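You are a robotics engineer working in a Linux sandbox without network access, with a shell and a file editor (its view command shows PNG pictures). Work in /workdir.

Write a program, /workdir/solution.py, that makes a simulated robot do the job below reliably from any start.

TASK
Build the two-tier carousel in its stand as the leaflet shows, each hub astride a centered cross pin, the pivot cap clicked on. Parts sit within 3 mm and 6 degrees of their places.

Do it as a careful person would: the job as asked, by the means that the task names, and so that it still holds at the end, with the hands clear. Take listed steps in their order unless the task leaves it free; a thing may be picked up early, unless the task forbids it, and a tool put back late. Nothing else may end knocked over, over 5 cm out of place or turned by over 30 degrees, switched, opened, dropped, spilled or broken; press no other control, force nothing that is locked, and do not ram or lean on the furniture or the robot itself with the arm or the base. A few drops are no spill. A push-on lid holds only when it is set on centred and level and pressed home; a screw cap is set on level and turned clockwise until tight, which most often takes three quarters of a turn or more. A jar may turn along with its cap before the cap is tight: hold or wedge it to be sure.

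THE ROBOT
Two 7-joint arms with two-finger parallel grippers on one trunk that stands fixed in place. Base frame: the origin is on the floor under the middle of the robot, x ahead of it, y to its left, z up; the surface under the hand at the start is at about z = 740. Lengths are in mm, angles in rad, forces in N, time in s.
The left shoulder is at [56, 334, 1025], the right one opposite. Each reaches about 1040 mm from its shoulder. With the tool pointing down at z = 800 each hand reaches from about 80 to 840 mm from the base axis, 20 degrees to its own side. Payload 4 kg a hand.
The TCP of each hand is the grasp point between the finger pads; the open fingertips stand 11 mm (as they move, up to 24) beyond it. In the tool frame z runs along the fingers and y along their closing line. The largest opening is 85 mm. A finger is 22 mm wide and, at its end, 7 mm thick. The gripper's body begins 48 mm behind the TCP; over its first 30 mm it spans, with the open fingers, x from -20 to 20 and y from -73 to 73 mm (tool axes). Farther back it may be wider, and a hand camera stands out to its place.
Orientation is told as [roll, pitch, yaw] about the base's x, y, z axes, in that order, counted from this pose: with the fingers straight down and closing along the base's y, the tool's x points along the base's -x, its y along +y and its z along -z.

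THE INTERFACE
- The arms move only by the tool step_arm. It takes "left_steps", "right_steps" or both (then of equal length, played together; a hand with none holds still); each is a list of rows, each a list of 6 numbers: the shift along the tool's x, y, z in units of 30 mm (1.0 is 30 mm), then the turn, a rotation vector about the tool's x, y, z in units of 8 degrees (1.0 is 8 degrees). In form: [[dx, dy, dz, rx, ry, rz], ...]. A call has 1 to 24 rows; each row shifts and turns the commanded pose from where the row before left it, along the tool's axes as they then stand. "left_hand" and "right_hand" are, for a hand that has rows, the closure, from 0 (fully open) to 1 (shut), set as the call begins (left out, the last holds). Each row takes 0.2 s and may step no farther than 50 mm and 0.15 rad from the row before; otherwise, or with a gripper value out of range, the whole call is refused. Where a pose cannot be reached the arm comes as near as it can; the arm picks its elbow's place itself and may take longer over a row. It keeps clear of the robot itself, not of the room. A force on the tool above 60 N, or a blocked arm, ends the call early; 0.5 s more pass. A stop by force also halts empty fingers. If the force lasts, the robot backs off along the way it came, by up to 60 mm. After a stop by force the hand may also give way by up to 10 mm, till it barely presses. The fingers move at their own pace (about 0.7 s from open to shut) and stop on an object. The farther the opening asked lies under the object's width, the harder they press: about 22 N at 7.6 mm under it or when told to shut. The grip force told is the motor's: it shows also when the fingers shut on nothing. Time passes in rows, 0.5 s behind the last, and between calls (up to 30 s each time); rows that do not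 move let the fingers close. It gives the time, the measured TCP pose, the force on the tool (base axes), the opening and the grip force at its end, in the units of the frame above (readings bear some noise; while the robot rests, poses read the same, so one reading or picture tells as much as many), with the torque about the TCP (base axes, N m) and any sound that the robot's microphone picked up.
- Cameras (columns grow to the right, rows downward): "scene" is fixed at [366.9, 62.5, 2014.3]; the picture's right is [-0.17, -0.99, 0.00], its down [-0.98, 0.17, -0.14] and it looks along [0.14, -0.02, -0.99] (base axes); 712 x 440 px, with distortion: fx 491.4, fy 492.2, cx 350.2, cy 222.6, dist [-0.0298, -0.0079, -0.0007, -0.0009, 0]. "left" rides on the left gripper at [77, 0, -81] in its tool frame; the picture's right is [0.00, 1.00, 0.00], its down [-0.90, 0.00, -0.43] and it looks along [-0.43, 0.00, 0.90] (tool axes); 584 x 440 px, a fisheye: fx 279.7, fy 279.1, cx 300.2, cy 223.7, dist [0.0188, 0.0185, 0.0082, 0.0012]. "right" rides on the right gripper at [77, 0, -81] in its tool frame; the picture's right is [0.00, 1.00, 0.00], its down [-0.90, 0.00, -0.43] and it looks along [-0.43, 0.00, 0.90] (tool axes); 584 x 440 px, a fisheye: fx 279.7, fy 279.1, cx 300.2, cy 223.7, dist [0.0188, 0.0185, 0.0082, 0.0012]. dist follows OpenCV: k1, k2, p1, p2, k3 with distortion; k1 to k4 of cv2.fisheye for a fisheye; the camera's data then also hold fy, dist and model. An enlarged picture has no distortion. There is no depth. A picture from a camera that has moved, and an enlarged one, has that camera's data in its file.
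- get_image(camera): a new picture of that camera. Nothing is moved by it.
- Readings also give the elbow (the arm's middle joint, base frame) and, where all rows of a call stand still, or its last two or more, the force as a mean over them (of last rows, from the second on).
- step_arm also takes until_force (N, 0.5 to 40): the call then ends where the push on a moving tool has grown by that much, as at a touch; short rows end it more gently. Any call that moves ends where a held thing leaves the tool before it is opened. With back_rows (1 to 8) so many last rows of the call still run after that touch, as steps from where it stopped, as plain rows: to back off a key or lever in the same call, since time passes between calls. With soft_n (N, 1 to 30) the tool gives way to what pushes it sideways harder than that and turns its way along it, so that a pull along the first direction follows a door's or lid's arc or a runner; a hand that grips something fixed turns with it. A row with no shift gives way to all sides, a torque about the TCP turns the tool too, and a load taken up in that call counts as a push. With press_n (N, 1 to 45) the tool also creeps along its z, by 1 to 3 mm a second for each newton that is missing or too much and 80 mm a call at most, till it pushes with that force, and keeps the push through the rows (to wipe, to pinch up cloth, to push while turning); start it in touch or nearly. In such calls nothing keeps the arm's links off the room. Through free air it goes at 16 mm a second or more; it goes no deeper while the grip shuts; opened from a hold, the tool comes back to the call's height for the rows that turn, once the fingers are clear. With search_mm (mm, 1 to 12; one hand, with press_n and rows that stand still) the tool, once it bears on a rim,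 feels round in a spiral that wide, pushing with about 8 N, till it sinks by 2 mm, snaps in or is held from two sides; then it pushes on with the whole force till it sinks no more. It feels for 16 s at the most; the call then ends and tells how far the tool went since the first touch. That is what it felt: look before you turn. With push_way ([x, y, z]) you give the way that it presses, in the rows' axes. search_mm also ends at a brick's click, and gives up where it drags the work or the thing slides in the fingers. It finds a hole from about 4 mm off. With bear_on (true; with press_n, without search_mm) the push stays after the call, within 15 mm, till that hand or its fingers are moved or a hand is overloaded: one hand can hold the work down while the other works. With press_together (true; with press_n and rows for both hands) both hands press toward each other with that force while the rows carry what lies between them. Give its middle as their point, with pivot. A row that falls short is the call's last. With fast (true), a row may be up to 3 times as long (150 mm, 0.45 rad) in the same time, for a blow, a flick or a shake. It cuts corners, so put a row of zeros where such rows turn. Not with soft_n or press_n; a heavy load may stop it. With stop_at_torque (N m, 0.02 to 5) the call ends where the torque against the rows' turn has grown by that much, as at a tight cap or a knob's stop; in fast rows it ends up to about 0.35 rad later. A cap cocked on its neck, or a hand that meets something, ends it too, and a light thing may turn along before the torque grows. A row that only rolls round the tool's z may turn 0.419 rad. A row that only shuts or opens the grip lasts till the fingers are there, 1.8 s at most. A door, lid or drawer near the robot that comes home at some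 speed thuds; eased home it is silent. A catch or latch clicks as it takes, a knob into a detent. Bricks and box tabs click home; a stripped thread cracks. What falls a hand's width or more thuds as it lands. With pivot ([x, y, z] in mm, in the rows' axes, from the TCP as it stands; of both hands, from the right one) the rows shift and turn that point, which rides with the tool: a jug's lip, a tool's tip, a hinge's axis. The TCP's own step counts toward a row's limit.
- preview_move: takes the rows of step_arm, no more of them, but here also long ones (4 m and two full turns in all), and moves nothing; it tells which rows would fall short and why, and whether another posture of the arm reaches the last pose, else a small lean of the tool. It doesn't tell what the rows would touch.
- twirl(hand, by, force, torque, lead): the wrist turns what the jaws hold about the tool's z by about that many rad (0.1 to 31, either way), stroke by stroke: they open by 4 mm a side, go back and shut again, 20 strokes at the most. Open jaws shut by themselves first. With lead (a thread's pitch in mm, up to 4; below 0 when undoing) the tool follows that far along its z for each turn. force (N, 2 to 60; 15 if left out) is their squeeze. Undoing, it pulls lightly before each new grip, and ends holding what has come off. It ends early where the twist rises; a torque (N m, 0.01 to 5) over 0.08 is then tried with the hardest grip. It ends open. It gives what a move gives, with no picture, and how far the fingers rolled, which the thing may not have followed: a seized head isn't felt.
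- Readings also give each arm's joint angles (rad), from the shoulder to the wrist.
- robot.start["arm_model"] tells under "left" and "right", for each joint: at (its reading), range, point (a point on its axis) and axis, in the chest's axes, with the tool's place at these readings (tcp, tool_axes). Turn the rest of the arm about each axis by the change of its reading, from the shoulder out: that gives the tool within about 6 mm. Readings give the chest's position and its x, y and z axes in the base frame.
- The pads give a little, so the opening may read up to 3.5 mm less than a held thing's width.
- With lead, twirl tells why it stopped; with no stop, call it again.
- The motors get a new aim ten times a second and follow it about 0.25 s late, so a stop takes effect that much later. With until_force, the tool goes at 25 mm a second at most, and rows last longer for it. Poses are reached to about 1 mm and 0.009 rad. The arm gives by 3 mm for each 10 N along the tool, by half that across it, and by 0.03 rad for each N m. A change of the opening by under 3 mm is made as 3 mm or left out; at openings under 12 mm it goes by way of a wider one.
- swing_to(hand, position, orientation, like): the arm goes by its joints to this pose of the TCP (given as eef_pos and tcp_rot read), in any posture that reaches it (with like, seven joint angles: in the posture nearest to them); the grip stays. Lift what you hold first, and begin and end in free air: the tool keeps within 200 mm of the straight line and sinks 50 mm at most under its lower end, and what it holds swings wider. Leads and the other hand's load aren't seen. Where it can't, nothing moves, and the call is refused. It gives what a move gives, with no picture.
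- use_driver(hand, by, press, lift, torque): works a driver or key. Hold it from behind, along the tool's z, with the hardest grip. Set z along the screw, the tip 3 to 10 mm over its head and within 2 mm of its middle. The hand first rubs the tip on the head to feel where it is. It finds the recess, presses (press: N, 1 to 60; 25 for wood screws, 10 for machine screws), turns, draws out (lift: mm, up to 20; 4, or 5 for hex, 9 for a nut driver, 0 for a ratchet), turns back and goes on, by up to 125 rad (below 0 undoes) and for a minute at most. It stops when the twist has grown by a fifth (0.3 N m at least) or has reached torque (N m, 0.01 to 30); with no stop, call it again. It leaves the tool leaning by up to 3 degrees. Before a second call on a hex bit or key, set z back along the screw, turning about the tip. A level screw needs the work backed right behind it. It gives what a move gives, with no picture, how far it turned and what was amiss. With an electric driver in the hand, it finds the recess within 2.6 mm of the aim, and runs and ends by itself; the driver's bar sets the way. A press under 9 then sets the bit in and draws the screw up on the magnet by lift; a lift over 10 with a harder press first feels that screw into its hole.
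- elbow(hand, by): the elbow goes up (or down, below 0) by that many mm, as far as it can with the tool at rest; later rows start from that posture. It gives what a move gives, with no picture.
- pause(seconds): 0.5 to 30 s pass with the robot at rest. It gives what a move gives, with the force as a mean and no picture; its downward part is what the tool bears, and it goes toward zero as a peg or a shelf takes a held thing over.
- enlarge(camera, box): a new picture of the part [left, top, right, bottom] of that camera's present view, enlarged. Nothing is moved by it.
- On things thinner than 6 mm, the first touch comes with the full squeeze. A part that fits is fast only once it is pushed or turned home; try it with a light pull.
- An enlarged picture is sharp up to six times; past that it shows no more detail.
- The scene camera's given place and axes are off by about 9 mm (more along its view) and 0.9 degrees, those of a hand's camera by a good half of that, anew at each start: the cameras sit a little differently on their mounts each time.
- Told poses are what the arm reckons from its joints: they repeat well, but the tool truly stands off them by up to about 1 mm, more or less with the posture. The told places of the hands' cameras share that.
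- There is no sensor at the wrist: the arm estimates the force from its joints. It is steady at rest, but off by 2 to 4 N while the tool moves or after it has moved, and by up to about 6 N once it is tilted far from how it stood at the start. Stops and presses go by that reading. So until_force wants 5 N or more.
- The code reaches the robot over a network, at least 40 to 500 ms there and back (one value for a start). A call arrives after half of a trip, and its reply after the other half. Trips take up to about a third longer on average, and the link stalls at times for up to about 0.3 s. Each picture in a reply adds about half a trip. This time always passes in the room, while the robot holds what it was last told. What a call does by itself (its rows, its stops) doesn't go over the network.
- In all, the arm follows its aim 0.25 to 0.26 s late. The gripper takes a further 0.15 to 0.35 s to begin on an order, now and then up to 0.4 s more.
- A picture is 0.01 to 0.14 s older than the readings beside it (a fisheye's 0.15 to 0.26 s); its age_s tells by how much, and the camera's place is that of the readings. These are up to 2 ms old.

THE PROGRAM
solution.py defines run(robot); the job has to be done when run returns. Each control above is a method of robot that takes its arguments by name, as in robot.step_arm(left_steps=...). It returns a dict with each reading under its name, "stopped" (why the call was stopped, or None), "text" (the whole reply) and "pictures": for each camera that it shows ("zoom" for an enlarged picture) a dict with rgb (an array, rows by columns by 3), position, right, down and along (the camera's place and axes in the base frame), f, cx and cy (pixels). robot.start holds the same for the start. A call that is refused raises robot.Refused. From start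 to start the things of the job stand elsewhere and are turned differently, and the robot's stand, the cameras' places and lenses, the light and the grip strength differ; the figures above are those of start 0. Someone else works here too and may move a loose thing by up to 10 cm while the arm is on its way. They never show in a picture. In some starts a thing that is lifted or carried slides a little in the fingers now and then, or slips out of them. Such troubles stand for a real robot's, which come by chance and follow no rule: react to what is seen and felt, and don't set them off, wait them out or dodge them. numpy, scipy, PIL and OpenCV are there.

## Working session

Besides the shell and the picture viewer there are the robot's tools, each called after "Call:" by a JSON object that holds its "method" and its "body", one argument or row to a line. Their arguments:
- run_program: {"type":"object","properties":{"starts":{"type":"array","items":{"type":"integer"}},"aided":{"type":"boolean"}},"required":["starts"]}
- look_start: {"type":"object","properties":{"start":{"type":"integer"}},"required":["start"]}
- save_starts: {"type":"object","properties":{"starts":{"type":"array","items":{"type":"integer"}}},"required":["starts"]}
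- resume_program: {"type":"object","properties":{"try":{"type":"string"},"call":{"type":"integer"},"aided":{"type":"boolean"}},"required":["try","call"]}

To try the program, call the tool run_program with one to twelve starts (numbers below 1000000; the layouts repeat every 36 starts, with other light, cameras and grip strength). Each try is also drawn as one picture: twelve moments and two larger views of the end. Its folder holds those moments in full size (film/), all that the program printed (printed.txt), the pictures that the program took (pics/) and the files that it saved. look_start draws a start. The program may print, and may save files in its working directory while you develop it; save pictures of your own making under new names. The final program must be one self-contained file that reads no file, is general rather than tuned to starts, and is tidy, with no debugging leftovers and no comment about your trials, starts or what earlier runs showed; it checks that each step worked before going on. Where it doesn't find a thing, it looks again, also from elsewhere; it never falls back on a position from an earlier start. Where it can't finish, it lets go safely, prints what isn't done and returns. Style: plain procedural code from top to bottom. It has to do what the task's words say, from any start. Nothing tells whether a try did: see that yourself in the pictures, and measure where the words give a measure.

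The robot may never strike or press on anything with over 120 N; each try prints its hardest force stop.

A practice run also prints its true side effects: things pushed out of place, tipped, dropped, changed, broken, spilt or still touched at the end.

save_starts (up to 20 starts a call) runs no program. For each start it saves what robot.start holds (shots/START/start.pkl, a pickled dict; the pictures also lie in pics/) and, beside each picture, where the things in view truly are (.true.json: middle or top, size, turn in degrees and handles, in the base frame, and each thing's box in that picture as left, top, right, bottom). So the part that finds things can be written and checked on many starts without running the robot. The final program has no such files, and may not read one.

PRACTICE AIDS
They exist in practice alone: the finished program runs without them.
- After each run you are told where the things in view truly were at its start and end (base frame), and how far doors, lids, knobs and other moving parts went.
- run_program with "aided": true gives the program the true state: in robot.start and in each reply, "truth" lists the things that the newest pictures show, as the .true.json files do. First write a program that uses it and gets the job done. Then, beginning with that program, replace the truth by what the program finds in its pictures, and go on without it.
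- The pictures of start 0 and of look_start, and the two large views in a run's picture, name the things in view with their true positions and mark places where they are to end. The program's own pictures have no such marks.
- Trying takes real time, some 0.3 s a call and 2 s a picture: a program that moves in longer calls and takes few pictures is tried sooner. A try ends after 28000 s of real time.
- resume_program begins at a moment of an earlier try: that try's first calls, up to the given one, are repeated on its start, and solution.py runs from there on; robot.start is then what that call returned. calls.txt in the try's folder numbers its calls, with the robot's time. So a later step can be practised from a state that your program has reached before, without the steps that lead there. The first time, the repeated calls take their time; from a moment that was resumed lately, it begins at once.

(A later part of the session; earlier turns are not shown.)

```bash
cd /workdir && cat src/a_base.py src/b_vision.py
```

```text
"""Builds the two-tier corner carousel as its leaflet shows.

Lengths are in mm and angles in rad. A pose is a 4 x 4 matrix in the base frame. Every part is
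found with the hand cameras, which are calibrated first, by fitting a model of its edges.
"""
import math
from contextlib import suppress
from functools import lru_cache, reduce
from itertools import combinations, product

import cv2
import numpy as np
from numpy.linalg import inv, norm
from scipy.optimize import least_squares
from scipy.sparse.csgraph import dijkstra
from scipy.spatial import cKDTree
from scipy.spatial.transform import Rotation

# ---------------------------------------------------------------- poses

QUARTER = math.pi / 2


def shift(x=0.0, y=0.0, z=0.0):
    pose = np.eye(4)
    pose[:3, 3] = x, y, z
    return pose


def turn(x=0.0, y=0.0, z=0.0):
    pose = np.eye(4)
    pose[:3, :3] = Rotation.from_rotvec([x, y, z]).as_matrix()
    return pose


def spins(count):
    return [turn(z=2 * math.pi * k / count) for k in range(count)]


def nudge(six):
    return shift(*six[:3]) @ turn(*six[3:])


def gap(a, b):
    """Shift and turn from pose a to pose b, in the axes of a."""
    d = inv(a) @ b
    return np.r_[d[:3, 3], Rotation.from_matrix(d[:3, :3]).as_rotvec()]


def carry(pose, points):
    return np.asarray(points, float) @ pose[:3, :3].T + pose[:3, 3]


def unit(v):
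    return v / np.maximum(norm(v, axis=-1, keepdims=True), 1e-9)


def heading(pose):
    return math.atan2(pose[1, 0], pose[0, 0])


def lean(tilt):
    """The fingers point down and, by tilt, ahead along x; the camera trails behind them."""
    return turn(y=-tilt) @ np.diag([-1.0, 1.0, -1.0, 1.0])


# ---------------------------------------------------------------- the parts

TABLE_Z, FOAM_Z, SOCKET_Z = 740.0, 760.0, 796.0
FOOT, POLE_TOP, POLE_R, HOLES = 44.0, 279.0, 9.5, (39.0, 179.0)
HUB_SLOT, HUB_FLANGE, HUB_TOP, TRAY_FLOOR, TRAY_TOP, SLOT_R = 6.4, 16.5, 36.0, 3.8, 26.0, 79.4
PIN_HALF, CAP_BORE, CAP_TOP = 33.0, 12.5, 30.0
SAMPLES = 7


def pieces(curve, length, size):
    """Cuts a curve, given over 0..1, into short runs of sample points."""
    count = max(1, round(length / size))
    return curve((np.arange(count)[:, None] + np.linspace(0.05, 0.95, SAMPLES)) / count)


def line(a, b, outward=(0, 0, 0), fillet=0.0, size=7.0):
    """A straight edge; a rounded one lies a little inside the sharp corner."""
    a, b, outward = np.array(a, float), np.array(b, float), unit(np.array(outward, float))
    trim = unit(b - a) * fillet
    a, b = a + trim - 0.414 * fillet * outward, b - trim - 0.414 * fillet * outward
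    return [(run, outward, fillet) for run in pieces(lambda t: a + t[..., None] * (b - a), norm(b - a), size)]


def loop(curve, length, size):
    runs = pieces(lambda t: np.stack(np.broadcast_arrays(*curve(2 * math.pi * t)), -1), length, size)
    return [(run, np.zeros(3), 0.0) for run in runs]


def ring(radius, z, size=7.0):
    return loop(lambda a: (radius * np.cos(a), radius * np.sin(a), z), 6.3 * radius, min(size, 0.6 * radius))


def fourfold(edges):
    turns = [turn(z=k * QUARTER) for k in range(4)]
    return [(carry(t, run), carry(t, outward), fillet) for t in turns for run, outward, fillet in edges]


def block(low, high, fillet, size=7.0):
    edges = []
    for axis in range(3):
        for first, second in ((0, 0), (0, 1), (1, 0), (1, 1)):
            side = np.roll([0.5, first, second], axis)
            a = np.where(side == 1, high, low).astype(float)
            b = np.where(side == 0, low, high).astype(float)
            edges += line(a, b, 2 * side - 1, fillet, size)
    return edges


def square_hole(half, z, fillet):
    return fourfold(line((half, -half, z), (half, half, z), (-1, 0, 1), fillet))


def cross_hole(z, side):
    return loop(lambda a: (side * np.sqrt(POLE_R ** 2 - (3.2 * np.cos(a)) ** 2), 3.2 * np.cos(a), z + 3.2 * np.sin(a)), 20, 1.7)


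def solid(boxes=(), tubes=()):
    """A body of boxes (low corner, high corner) and of tubes round z (inner radius, outer radius, from, to)."""
    return dict(boxes=boxes, tubes=tubes, size=max(norm(np.abs(box).max(0)) for box in [*boxes, *[[t[1:]] for t in tubes]]))


def distance(shape, pose, points):
    """How far the points lie outside a body."""
    x, y, z = np.moveaxis(carry(inv(pose), points), -1, 0)
    radius = np.hypot(x, y)
    sides = [(a[0] - x, x - b[0], a[1] - y, y - b[1], a[2] - z, z - b[2]) for a, b in shape["boxes"]]
    sides += [((inner or -outer) - radius, radius - outer, bottom - z, z - top) for inner, outer, bottom, top in shape["tubes"]]
    return reduce(np.minimum, [reduce(np.maximum, side) for side in sides])


def skin(shape, pitch):
    """Points all over a body."""
    def spaced(a, b):
        return np.linspace(a, b, math.ceil((b - a) / pitch) + 1)
    points = [(x, y, z) for a, b in shape["boxes"] for x, y, z in product(*map(spaced, a, b))
              if x in (a[0], b[0]) or y in (a[1], b[1]) or z in (a[2], b[2])]
    for inner, outer, bottom, top in shape["tubes"]:
        points += [(r * math.cos(s / r), r * math.sin(s / r), z)
                   for r in spaced(inner or outer, outer) for s in spaced(0, 6 * r) for z in spaced(bottom, top)]
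    return np.array(points)


def model(edges, barrels=(), boxes=(), tubes=()):
    """A body with its edges. A barrel (radius, from, to) is a full tube that shows two side lines."""
    runs, outward, fillet = (np.array(column) for column in zip(*edges))
    shape = solid(boxes, [*tubes, *[(0, *barrel) for barrel in barrels]])
    return dict(shape, runs=runs, outward=outward, fillet=fillet, barrels=barrels, skin=skin(shape, 16))


SOCKET_BOX = ((-20, -20, -20), (20, 20, 0))
FOOT_BOX = ((-6.7, -6.7, -FOOT), (6.7, 6.7, 0))
HUB_BOX = ((-15, -15, HUB_FLANGE), (15, 15, HUB_TOP))
BOSS_BOX = ((-22, -22, TRAY_FLOOR), (22, 22, TRAY_TOP))
PLATE_BOX = ((-56.5, -2.5, -25), (56.5, 2.5, 25))
RIB_BOXES = [((x, y - 1.65, TRAY_FLOOR), (x + 8.9, y + 1.65, TRAY_TOP)) for x in (22, 127.9) for y in (-4.27, 4.27)]
LUG = [(10.5, 3.5, 0), (19.8, 3.5, 0), (14.6, 14.6, 0), (3.5, 19.8, 0), (3.5, 10.5, 0)]
MODELS = {
    "socket": model(block(*SOCKET_BOX, 1.0) + square_hole(6.85, 0, 1.0), boxes=[SOCKET_BOX, ((-90, -90, -56), (90, 90, -20))]),
    "pole": model(block(*FOOT_BOX, 1.0) + ring(POLE_R, 0, 3) + ring(POLE_R - 1.5, POLE_TOP, 3) + ring(POLE_R, POLE_TOP - 1.5, 3)
                  + [e for z in HOLES for side in (-1, 1) for e in cross_hole(z, side)],
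                  barrels=[(POLE_R, 0, POLE_TOP - 1.5)], boxes=[FOOT_BOX]),
    "pin": model(2 * (ring(2, -33) + ring(2, 33)) + ring(3, -31) + ring(3, 31), barrels=[(3, -31, 31)]),
    "hub": model(block(*HUB_BOX, 1.0) + ring(9.75, HUB_TOP) + ring(28, HUB_FLANGE) + ring(28, HUB_SLOT)
                 + fourfold([e for k in range(5) for e in line(LUG[k - 1], LUG[k], (0, 0, -1))]),
                 barrels=[(28, HUB_SLOT, HUB_FLANGE)], boxes=[HUB_BOX]),
    "tray": model(block(*BOSS_BOX, 1.0) + square_hole(15.1, TRAY_TOP, 1.0) + ring(140.9, TRAY_TOP, 14) + ring(136.7, TRAY_TOP, 14)
                  + fourfold([e for box in RIB_BOXES for e in block(*box, 1.0, 9) if norm(e[0][-1] - e[0][0]) > 3]),
                  boxes=[BOSS_BOX], tubes=[(136.7, 140.9, 0, TRAY_TOP), (15, 140, 0, TRAY_FLOOR)]),
    "partition": model(block(*PLATE_BOX, 1.0, 11) + 4 * [e for e in block(*PLATE_BOX, 1.0) if np.ptp(e[0][:, 1]) > 1], boxes=[PLATE_BOX]),
    "collar": model(ring(29, 0) + ring(29, 4) + ring(16, 4) + ring(16, 18) + ring(10.3, 18), barrels=[(29, 0, 4), (16, 4, 18)]),
    "cap": model(ring(13.5, 0) + ring(13.5, 18) + ring(4.5, 18) + ring(4.5, 29) + ring(3.5, 30),
                 barrels=[(13.5, 0, 18), (4.5, 18, 29)]),
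}
FOCUS = dict(socket=((0, 0, -5), 45), pole=((0, 0, 15), 85), pin=((0, 0, 0), 48), hub=((0, 0, 18), 48), tray=((0, 0, 12), 65),
             partition=((0, 0, 10), 80), collar=((0, 0, 9), 45), cap=((0, 0, 15), 35))


def focus(kind, pose):
    """The middle and the radius of the ball that holds a part's telling features."""
    point, radius = FOCUS[kind]
    return carry(pose, point), radius


def toppled(kind, pose):
    """Whether a part that should stand upright lies on its side or its head."""
    return kind not in ("pole", "pin") and pose[2, 2] < 0.6


def lowest(kind, pose):
    return carry(pose, MODELS[kind]["runs"])[..., 2].min()


def floor_under(kind, pose):
    level = lowest(kind, pose) + 10 if toppled(kind, pose) else focus(kind, pose)[0][2]
    return FOAM_Z if level > FOAM_Z else TABLE_Z


# ---------------------------------------------------------------- fitting a part to pictures

MOUNT = np.array([[0, -0.9028, -0.43, 77], [1, 0, 0, 0], [0, -0.43, 0.9028, -81], [0, 0, 0, 1]])
mount_error = {}


def camera_pose(view):
    return view["tool"] @ MOUNT @ nudge(mount_error[view["hand"]])


def project(view, points):
    """Pixels of the points, and their depths."""
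    local = carry(inv(camera_pose(view)), points)
    depth = np.maximum(local[..., 2], 1.0)
    return local[..., :2] / depth[..., None] * view["f"] + view["centre"], depth


def sample(image, pixels):
    pixels = pixels.astype(np.float32)
    return cv2.remap(image, pixels[..., 0], pixels[..., 1], cv2.INTER_LINEAR, borderMode=cv2.BORDER_REPLICATE)


def in_picture(view, pixels):
    return np.all((pixels > 2) & (pixels < np.array(view["image"].shape[1::-1]) - 3), axis=-1)


def fingertip(width):
    """How far the fingertips stand beyond the TCP."""
    return 24.3 - 13.3 * ((width - 6) / 79) ** 2


def gripper_shape(width):
    tip, half, span = fingertip(width), width / 2, 64 + width / 8.5
    finger = [((-11, half, tip - 6), (11, half + 7, tip)), ((-11, half, tip - 39), (11, half + 14, tip - 6)),
              ((-20, half + 2, -55), (20, half + 30, tip - 39))]
    mirrored = [((a[0], -b[1], a[2]), (b[0], -a[1], b[2])) for a, b in finger]
    return solid(finger + mirrored + [((-20, -span, -105), (13, span, -50))])


@lru_cache(None)
def hand_skin(width):
    behind = solid([((-53, -15, -117), (-29, 15, -79)), ((0, -48, -166), (76, 48, -128))], [(0, 38, -128, -95)])
    camera = product(((62, -88), (73, -83), (84, -78), (90, -90), (96, -101), (75, -111)), (-13, 0, 13))
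    return np.vstack([skin(gripper_shape(width), 15), skin(behind, 17), [(x, y, z) for (x, z), y in camera]])


def hidden(shape, pose, eye, points, margin):
    """Which of the points a body, grown by the margin, hides from the eye."""
    rays = points[..., None, :] + (eye - points)[..., None, :] * np.linspace(0.07, 0.92, 90)[:, None] ** 2
    return np.any(distance(shape, pose, rays) < margin, axis=-1)


def visible_edges(kind, pose, view, others):
    """Runs of edge points of a part that this view should show, in the base frame."""
    shape, eye = MODELS[kind], camera_pose(view)[:3, 3]
    local_eye = carry(inv(pose), eye)
    runs, outward = shape["runs"], shape["outward"]
    along, sight = unit(runs[:, -1] - runs[:, 0]), local_eye - runs[:, SAMPLES // 2]
    sight = unit(sight - along * np.sum(sight * along, 1, keepdims=True))
    facing = np.sum(outward * sight, 1, keepdims=True)
    rim = np.where(facing < 0.707, unit(outward - facing * sight) - outward, 0)
    runs = (runs + (shape["fillet"][:, None] * rim)[:, None])[facing[:, 0] > -0.7]
    for radius, bottom, top in shape["barrels"]:
        half = math.acos(min(1.0, radius / max(norm(local_eye[:2]), 1e-6)))
        for angle in math.atan2(local_eye[1], local_eye[0]) + np.array([-half, half]):
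            x, y = radius * math.cos(angle), radius * math.sin(angle)
            runs = np.concatenate([runs, [edge[0] for edge in line((x, y, bottom), (x, y, top))]])
    runs = carry(pose, runs)
    pixels, depth = project(view, runs)
    shown = norm(pixels[:, -1] - pixels[:, 0], axis=1) * depth[:, 0] / view["f"] / norm(runs[:, -1] - runs[:, 0], axis=1)
    runs = runs[np.all(in_picture(view, pixels), 1) & (shown > 0.2) & (runs[:, SAMPLES // 2, 2] > view["floor"])]
    blockers = [(shape, pose, -0.5), (gripper_shape(view["width"]), view["tool"], 0.6)]
    for blocker, where, margin in blockers + [(MODELS[name], where, 0.5) for name, where in [*others, *view["load"]]]:
        runs = runs[~np.any(hidden(blocker, where, eye, runs[:, [0, -1]], margin), 1)]
    return runs


def edge_candidates(view, runs, basis, reach):
    """For each run: how a nudge in the basis moves it across itself, and the clearest image edges beside it (mm)."""
    pixels, depth = project(view, runs)
    scale = view["f"] / depth[:, SAMPLES // 2]
    across = unit(np.gradient(pixels, axis=1))[..., ::-1] * [1, -1]
    middle = carry(inv(basis), runs[:, SAMPLES // 2])
    jacobian = np.stack([np.sum((project(view, carry(basis @ nudge(step), middle))[0] - pixels[:, SAMPLES // 2])
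                                * across[:, SAMPLES // 2], 1) for step in np.eye(6) * 1e-4], 1) / 1e-4 / scale[:, None]
    blur = max(1.1, np.median(scale) * max(0.15, reach / 30))
    pitch = blur / np.median(scale) / 1.5
    offsets = np.arange(-math.ceil(reach / pitch) - 2, math.ceil(reach / pitch) + 3) * pitch
    grid = pixels[:, :, None] + across[:, :, None] * (offsets * scale[:, None, None])[..., None]
    colour = sample(cv2.GaussianBlur(view["image"], (0, 0), blur), grid.reshape(-1, len(offsets), 2))
    slope = 3.75 * np.gradient(colour.reshape(*grid.shape[:3], 3), axis=2)
    contrast = np.sqrt(np.mean(slope.mean(1) ** 2, -1))
    clarity = contrast ** 2 / (contrast ** 2 + 0.7 * slope.var(1).mean(-1) + 0.04 ** 2)
    before, here, after = contrast[:, :-2], contrast[:, 1:-1], contrast[:, 2:]
    usable = (here > before) & (here >= after) & in_picture(view, grid[:, SAMPLES // 2, 1:-1])
    strength = np.where(usable, clarity[:, 1:-1] * (0.7 + 0.3 * here / (here + 0.15)), 0)
    place = offsets[1:-1] + pitch * np.clip(0.5 * (before - after) / np.minimum(before - 2 * here + after, -1e-9), -0.5, 0.5)
    best = np.argsort(-strength, axis=1)[:, :6]
    return jacobian, np.take_along_axis(place, best, 1), np.take_along_axis(strength, best, 1)


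def fit(kind, guess, views, spread, basis=None, others=()):
    """The pose of a part that best explains the views, and the share of its edges that are seen there.

    spread says how far the guess may be off along and about the axes of the basis, which is the part itself if none is given.
    """
    basis = guess if basis is None else basis
    spread, local, x = np.array(spread, float), inv(basis) @ guess, np.zeros(6)
    random, expected = np.random.default_rng(0), 0
    finest = max(0.25, 0.6 * min(project(view, guess[:3, 3])[1] / view["f"] for view in views))
    start = float(np.clip(max(spread[:3].max(), 25 * spread[3:].max()) / 2, 2 * finest, 4.0))
    for stage, tolerance in enumerate(np.geomspace(start, finest, 4)):
        here = basis @ nudge(x)
        reach = max(1.5, 6 * tolerance)
        found = [(view, visible_edges(kind, here @ local, view, others)) for view in views]
        found = [edge_candidates(view, runs, here, reach) for view, runs in found if len(runs)]
        if sum(len(f[0]) for f in found) < 6:
            return guess, 0.0
        jacobian, place, strength = (np.concatenate(column) for column in zip(*found))
        jacobian, start_at, expected = jacobian * spread, x / spread, expected or len(place)

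        def agreement(steps):
            miss = (steps @ jacobian.T)[..., None].astype(np.float32) - place.astype(np.float32)
            return strength * np.exp(-0.5 * (miss / tolerance) ** 2)

        def best_of(steps):
            return steps[np.argmax(agreement(steps).max(-1).sum(-1) - 0.3 * np.sum((start_at + steps) ** 2, -1))]

        step = best_of(np.vstack([np.zeros(6), random.normal(0, tolerance / start, (600 if stage == 0 else 150, 6))]))
        for direction in np.linalg.svd(jacobian, full_matrices=False)[2]:
            span = min(2.5, reach / max(np.abs(jacobian @ direction).max(), 1e-6))
            step = best_of(step + np.linspace(-span, span, 31)[:, None] * direction)
        for _ in range(8):
            match = agreement(step)
            weight = match.max(1) / (2 * tolerance) ** 2
            target = place[np.arange(len(place)), match.argmax(1)]
            step = np.linalg.solve(jacobian.T * weight @ jacobian + np.eye(6), jacobian.T @ (weight * target) - start_at)
        x = gap(basis, here @ nudge(step * spread))
    return basis @ nudge(x) @ local, float(np.sum(agreement(step).max(1)) / max(len(place), expected))
```

```bash
cd /workdir && cat src/c_arms.py
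```

```text
# ---------------------------------------------------------------- talking to the robot

HANDS = ("right", "left")
ROW_UNITS = np.array([30.0] * 3 + [math.radians(8)] * 3)
session = {"random": np.random.default_rng(0)}
now, aim, opening = {}, {}, {}
parts, held, fitted, job = {}, {}, {}, {}


class Trouble(Exception):
    """A step did not go as it should."""


class NoWay(Trouble):
    """An arm cannot get to a place."""


class Lost(Trouble):
    """The part in work is not where it was taken to be."""


class Slip(Lost):
    """A part has left the hand."""


def kind_of(name):
    return name.split()[0]


def other_hand(hand):
    return HANDS[hand == "right"]


def call(control, **arguments):
    """Works one of the robot's controls, and returns why it stopped short, if it did."""
    now.update(getattr(session["robot"], control)(**arguments))
    session["at rest"] = control in ("pause", "enlarge")
    job["clicked"] = job.get("clicked") or any(sound in now["text"] for sound in ("snap", "click"))
    for hand, (name, in_hand) in list(held.items()):
        if "left the tool" in now["text"] or now[hand + "_width"] < opening[hand] - 3:
            del held[hand]
            parts[name], aim[hand] = tool(hand) @ in_hand, tool(hand)
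            raise Slip("the %s slipped out of the fingers" % name)
    return now["stopped"] or ("out of reach" if "out of reach" in now["text"] else None)


def rest():
    if not session["at rest"]:
        call("pause", seconds=0.5)


def tool(hand):
    pose = shift(*now[hand + "_eef_pos"])
    pose[:3, :3] = Rotation.from_euler("xyz", now[hand + "_tcp_rot"]).as_matrix()
    return pose @ lean(0)


def joints(hand):
    return np.array(now[hand + "_joint angles"], float)


def move(hand, goal, pace=25.0, **options):
    """Takes the tool straight to a pose, by at most pace mm a row. Returns why it stopped short, if it did."""
    start, way = aim[hand], gap(aim[hand], goal)
    count = max(1, math.ceil(norm(way[:3]) / pace), math.ceil(norm(way[3:]) / 0.1))
    poses = [start @ nudge(way * k / count) for k in range(count + 1)]
    rows = [(gap(a, b) / ROW_UNITS).tolist() for a, b in zip(poses, poses[1:])]
    for first in range(0, count, 24):
        stopped = call("step_arm", **{hand + "_steps": rows[first:first + 24]}, **options)
        if stopped:
            done = np.clip(gap(start, tool(hand))[:3] @ way[:3] / max(way[:3] @ way[:3], 1e-6), 0, 1)
            aim[hand] = start @ nudge(way * done) if "on the row's line" in stopped else tool(hand)
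            return stopped
    aim[hand] = goal
    return None


def settle(hand, goal):
    """Takes the tool gently to a pose, and makes up for it where the arm sags. Returns why it stopped short, if it did."""
    stopped = move(hand, goal, 4, until_force=8)
    for _ in range(0 if stopped else 2):
        rest()
        miss = goal[:3, 3] - tool(hand)[:3, 3]
        if not 1.0 < norm(miss) < 4.0:
            break
        move(hand, shift(*(miss - 0.4 * unit(miss))) @ goal)
        aim[hand] = goal
    return stopped


def grip(hand, width):
    if width != opening[hand]:
        opening[hand] = width
        call("step_arm", **{hand + "_steps": [[0.0] * 6], hand + "_hand": 1 - width / 85})


def look(hand, point, radius, floor=0.0):
    """An enlarged picture of the ball round a point; edges below the floor are taken as hidden."""
    rest()
    lens = session["lenses"][hand]
    ray = carry(inv(tool(hand) @ MOUNT @ nudge(mount_error[hand])), point)
    middle = [lens["cx"], lens["cy"]] + lens["f"] * math.atan2(norm(ray[:2]), ray[2]) * unit(ray[:2])
    half = np.clip(lens["f"] * math.atan(radius / norm(ray)), 48, 170)
    corner = np.clip(middle - half, 0, np.array(lens["rgb"].shape[1::-1]) - 2 * half)
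    call("enlarge", camera=hand, box=[int(v) for v in np.r_[corner, corner + 2 * half]])
    picture, where = now["pictures"]["zoom"], tool(hand)
    axes = np.transpose([picture["right"], picture["down"], picture["along"]])
    where[:3, :3] = Rotation.from_matrix(axes @ MOUNT[:3, :3].T).as_matrix()
    return dict(hand=hand, tool=where, width=now[hand + "_width"], f=picture["f"], centre=np.array([picture["cx"], picture["cy"]]),
                image=np.log(picture["rgb"].astype(np.float32) + 12), floor=floor,
                load=[(kind_of(held[hand][0]), where @ held[hand][1])] if hand in held else [])


# ---------------------------------------------------------------- planning the arms' ways

ARM_RADIUS = 52.0
TRUNK = solid([((-400, -120, 0), (0, 120, 2000)), ((0, -390, 0), (115, -275, 1060)), ((0, 275, 0), (115, 390, 1060))])
LEAFLET = solid([((0, -260, 0), (500, 260, 330)), ((120, -1000, 0), (500, 1000, 330))])
PIN_RESTS = solid([((-9, -15, z), (9, 0, z + 6)) for z in (-25, 19)])
arms, furniture = {}, [(TRUNK, np.eye(4))]


def learn_arm(hand, start):
    told = start["arm_model"][hand]
    chest = shift(*start["chest position"])
    chest[:3, :3] = np.transpose(start["chest axes"])
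    points, axes = carry(chest, told["point"]), unit(np.array(told["axis"]) @ chest[:3, :3].T)
    twists = np.zeros((7, 4, 4))
    twists[:, :3, :3] = np.cross(np.eye(3), axes[:, None])
    twists[:, :3, 3] = np.cross(points, axes)
    end = shift(*told["tcp"])
    end[:3, :3] = Rotation.from_matrix(np.transpose(told["tool_axes"])).as_matrix()
    arms[hand] = dict(at=np.array(told["at"]), range=np.array(told["range"]), points=points, axes=axes, twists=twists, tool=chest @ end)


def forward(hand, q):
    """Tool poses, joint places and joint axes for a batch of joint angles."""
    arm = arms[hand]
    angle = (np.atleast_2d(q) - arm["at"])[..., None, None]
    frames = np.eye(4) + np.sin(angle) * arm["twists"] + (1 - np.cos(angle)) * (arm["twists"] @ arm["twists"])
    for joint in range(1, 7):
        frames[:, joint] = frames[:, joint - 1] @ frames[:, joint]
    points, axes = (np.einsum("njab,jb->nja", frames[..., :3, :3], arm[key]) for key in ("points", "axes"))
    return frames[:, -1] @ arm["tool"], points + frames[..., :3, 3], axes


def solve(hand, q, goals, rounds):
    """Joint angles near q for the goals, with the elbow up, and whether they reach them."""
    readiness = np.array([1, 1, 1, 1, 2, 2, 6])
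    for _ in range(rounds):
        poses, points, axes = forward(hand, q)
        twist = Rotation.from_matrix(goals[:, :3, :3] @ poses[:, :3, :3].transpose(0, 2, 1)).as_rotvec()
        error = np.c_[(goals[:, :3, 3] - poses[:, :3, 3]) / 300, twist]
        effect = np.concatenate([np.cross(axes, poses[:, None, :3, 3] - points) / 300, axes], 2)
        eased = effect * readiness[:, None]
        step = (eased @ np.linalg.solve(effect.transpose(0, 2, 1) @ eased + 2e-3 * np.eye(6), error[..., None]))[..., 0]
        q = q + step / np.maximum(1, 1.5 * np.abs(step).max(1, keepdims=True))
        q[:, [1, 3]] = np.maximum(q[:, [1, 3]], [-0.6, 0.05])
    return q, norm(error, axis=1) < 0.004


def arm_spine(points):
    """Points along the middle of the upper arm, the forearm and the wrist."""
    ends = np.stack([points[:, 2], points[:, 3], points[:, 5], points[:, 5] + 1.05 * (points[:, 6] - points[:, 5])], 1)
    share = np.linspace(0, 1, 8)[:, None, None]
    return (ends[:, None, :-1] * (1 - share) + ends[:, None, 1:] * share).reshape(len(points), -1, 3)


def clearance(hand, q, width, load=None, skip=(), floor=FOAM_Z):
    """How near the arm, the hand and its load (name, pose in the hand) come to other things: a row a posture, a column a thing."""
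    poses, points, _ = forward(hand, q)
    body = hand_skin(width)
    if load:
        body = np.vstack([body, carry(load[1], MODELS[kind_of(load[0])]["skin"])])
    spine = arm_spine(points)
    cloud = np.concatenate([spine, body @ poses[:, :3, :3].transpose(0, 2, 1) + poses[:, None, :3, 3]], 1)
    girth = np.r_[np.full(spine.shape[1], ARM_RADIUS), np.where(body[:, 2] < -45, 4, 0)]
    low, high = cloud.min(1) - 2 * ARM_RADIUS, cloud.max(1) + 2 * ARM_RADIUS
    room = [(cloud[..., 2] - floor - girth).min(1)]
    for shape, pose in furniture + [(MODELS[kind_of(name)], pose) for name, pose in parts.items() if name not in skip]:
        free = np.full(cloud.shape[:2], 2 * ARM_RADIUS)
        if np.any(np.all((low < pose[:3, 3] + shape["size"]) & (high > pose[:3, 3] - shape["size"]), 1)):
            near = np.abs(cloud - pose[:3, 3]).max(-1) < shape["size"] + 2 * ARM_RADIUS
            free[near] = distance(shape, pose, cloud[near])
        room.append((free - girth).min(1))
    other = other_hand(hand)
    if other not in skip:
        wrist = carry(tool(other), [(0, 0, -20), (0, 0, -75), (40, 0, -115)])
        other_spine = np.vstack([arm_spine(forward(other, joints(other))[1])[0], wrist])
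        room.append((cKDTree(other_spine).query(cloud, distance_upper_bound=200)[0] - 1.5 * ARM_RADIUS - girth).min(1))
    return np.minimum(np.transpose(room), ARM_RADIUS)


def slack(hand, q):
    """How far each posture is from the ends of the joints' ranges and from a stretched elbow."""
    limits = arms[hand]["range"]
    return np.minimum(np.minimum(q - limits[:, 0], limits[:, 1] - q).min(1) - 0.08, q[:, 3] - 0.3)


def postures(hand, ways, width, skip=(), floor=FOAM_Z):
    """For each way (tool poses passed in turn): the best posture to begin it in, and its ease, 0 if there is none."""
    ways, arm = np.array(ways), arms[hand]
    swivel = np.tile([-1.0, -0.5, 0, 0.5, 1.0], len(ways))
    goals = np.repeat(ways, 5, 0)
    wrist = goals[:, 0, :3, 3] - 309 * goals[:, 0, :3, 2] - arm["points"][1]
    q = np.tile([0, 0.7, 0, 1.4, 0, 1.0, 0], (len(goals), 1))
    q[:, 0], q[:, 2] = arm["axes"][0, 2] * np.arctan2(wrist[:, 1], wrist[:, 0]) + swivel, 0.8 * swivel
    q = (solve(hand, q, goals[:, 0], 16)[0] + math.pi) % (2 * math.pi) - math.pi
    passed, margin = [], np.full(len(q), 0.4)
    for goal in goals.transpose(1, 0, 2, 3):
        q, reached = solve(hand, q, goal, 6)
        margin = np.min([margin, slack(hand, q), np.abs(q[:, 5]) + 0.05, np.where(reached, 1, -1)], 0)
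        passed.append(q)
    ease = np.maximum(margin / 0.4, 0)
    if ease.any():
        room = np.min([clearance(hand, q[ease > 0], width, None, skip, floor) for q in passed], (0, 2))
        ease[ease > 0] *= np.clip(room / 25, 0, 1) ** 0.5
    ease *= np.exp(-0.1 * np.abs(swivel) - 0.08 * np.abs(passed[0] - joints(hand)).max(1))
    best = ease.reshape(-1, 5).argmax(1) + 5 * np.arange(len(ways))
    return passed[0][best], ease[best]


def farthest(hand, poses):
    """The last in a row of poses, leading away from the present one, that the arm gets to without coming close to anything."""
    poses = np.array([aim[hand], *poses])
    q, reached = solve(hand, np.tile(joints(hand), (len(poses), 1)), poses, 8)
    room = clearance(hand, q, opening[hand], held.get(hand))
    free = reached & (slack(hand, q) > -0.1) & np.all(room > np.minimum(room[0] - 1, 8), 1)
    return poses[np.argmin(np.r_[free[1:], False])]


def waypoints(hand, ends):
    """Postures to pass through: backed off from either end, raised from there, and scattered between the two."""
    random = session["random"]
    exits = np.array(list(product((0, 1), (0, 55, 120), (0, 60, 130, 220, 330))))
    share = np.r_[exits[:, 0], np.clip(random.uniform(-0.2, 1.2, 210), 0, 1)][:, None]
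    between = ends[0] + share * (ends[1] - ends[0])
    poses = forward(hand, between)[0]
    poses[:30, :3, 3] += np.outer(exits[:, 2], [0, 0, 1]) - exits[:, 1:2] * poses[:30, :3, 2]
    poses[30:, :3, 3] += random.uniform([-160, -130, -60], [100, 130, 380], (210, 3))
    scattered = between[140:] + random.normal([0, -0.15, 0, 0, 0, 0, 0], [0.2, 0.2, 0.2, 0.2, 0.4, 0.4, 0.4], (100, 7))
    return np.vstack([solve(hand, between[:140], poses[:140], 10)[0], scattered])


def passable(hand, a, b, needed):
    """Whether the straight joint move from a to b keeps near a straight line and leaves the room needed."""
    q = np.linspace(a, b, 4 + int(np.abs(a - b) @ [35, 35, 25, 25, 15, 15, 6]))
    places = forward(hand, q)[0][:, :3, 3]
    return (norm(places - np.linspace(places[0], places[-1], len(q)), axis=1).max() < 150
            and places[:, 2].min() > places[[0, -1], 2].min() - 35
            and all(np.all(clearance(hand, some, opening[hand], held.get(hand)) > needed) for some in (q[2::5], q)))


def route(hand, goal):
    """Postures that lead from the present one to the goal by straight joint moves that touch nothing; none if no way is found."""
    ends = np.array([joints(hand), goal])
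    nodes = waypoints(hand, ends)
    nodes = np.vstack([ends, nodes[slack(hand, nodes) > 0]])
    room = clearance(hand, nodes, opening[hand], held.get(hand))
    usable = np.all(room > np.clip(room[:2].min(0) - 2, 10, 28), 1)
    usable[:2] = True
    nodes, room = nodes[usable], room[usable]
    apart = np.abs(nodes[:, None] - nodes)
    length = apart.max(-1) + 0.3 * apart[..., :4].sum(-1)
    tight = np.maximum(0, 30 - room.min(1)) / 15
    cleared, blocked = np.zeros((2, *length.shape), bool)
    for _ in range(300):
        risk = (0.03 * blocked.sum(0)[:, None] * apart[..., :6].max(-1) ** 2 + tight[:, None]) * ~cleared
        before, path = dijkstra((0.5 + length + risk + risk.T) * ~blocked, indices=1, return_predecessors=True)[1], [0]
        if before[0] < 0:
            break
        while path[-1] != 1:
            path.append(before[path[-1]])
        legs = [leg for leg in zip(path, path[1:]) if not cleared[leg]]
        if not legs:
            return nodes[path]
        a, b = max(legs, key=lambda leg: risk[leg] + risk[leg[::-1]])
        verdict = cleared if passable(hand, nodes[a], nodes[b], np.minimum(24, np.minimum(room[a], room[b]) - 3)) else blocked
        verdict[a, b] = verdict[b, a] = True
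    return []


def swing(hand, posture, goal=None, splits=4):
    """One straight joint move. A long one, or one that the arm refuses, is made in halves."""
    pose = forward(hand, posture)[0][0] if goal is None else goal
    if np.abs(posture - joints(hand)).max() < 1.8 or not splits:
        angles = Rotation.from_matrix((pose @ lean(0))[:3, :3]).as_euler("xyz")
        try:
            stopped = call("swing_to", hand=hand, position=pose[:3, 3].tolist(), orientation=angles.tolist(), like=posture.tolist())
        except session["robot"].Refused:
            if not splits:
                raise Trouble("the %s arm refuses its way" % hand)
        else:
            aim[hand] = tool(hand) if stopped else pose
            if stopped:
                raise Trouble("the %s arm was stopped on its way: %s" % (hand, stopped))
            return
    swing(hand, (joints(hand) + posture) / 2, None, splits - 1)
    swing(hand, posture, goal, splits - 1)


def begin(hand, ways, liking=1.0, **surroundings):
    """Swings the arm, round whatever is in between, to the start of the easiest of these ways. Returns that way's number."""
    q, ease = postures(hand, ways, opening[hand], **surroundings)
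    ease *= liking
    if ease.max() <= 0:
        raise NoWay("a place is out of the %s arm's reach" % hand)
    for _ in range(8):
        best = np.argmax(ease)
        session["path"] = route(hand, q[best])
        if len(session["path"]):
            for node in session["path"][1:-1]:
                swing(hand, node)
            swing(hand, q[best], ways[best][0])
            return best
        ease[np.abs(q - q[best]).max(1) < 0.6] /= 2
    raise NoWay("there is no free way for the %s arm" % hand)


def handier(ways, liking=1.0):
    """The hand that follows one of these ways most easily. The other one is taken out of its way."""
    hand = max(HANDS, key=lambda hand: np.max(postures(hand, ways, opening[hand], HANDS)[1] * liking))
    park(other_hand(hand))
    return hand


def park(hand):
    place = shift(300, 520 if hand == "left" else -520, 1080)
    if hand not in held and norm(tool(hand)[:3, 3] - place[:3, 3]) > 20:
        begin(hand, [[place @ turn(z=k * math.pi / 4) @ lean(0)] for k in range(8)])
```

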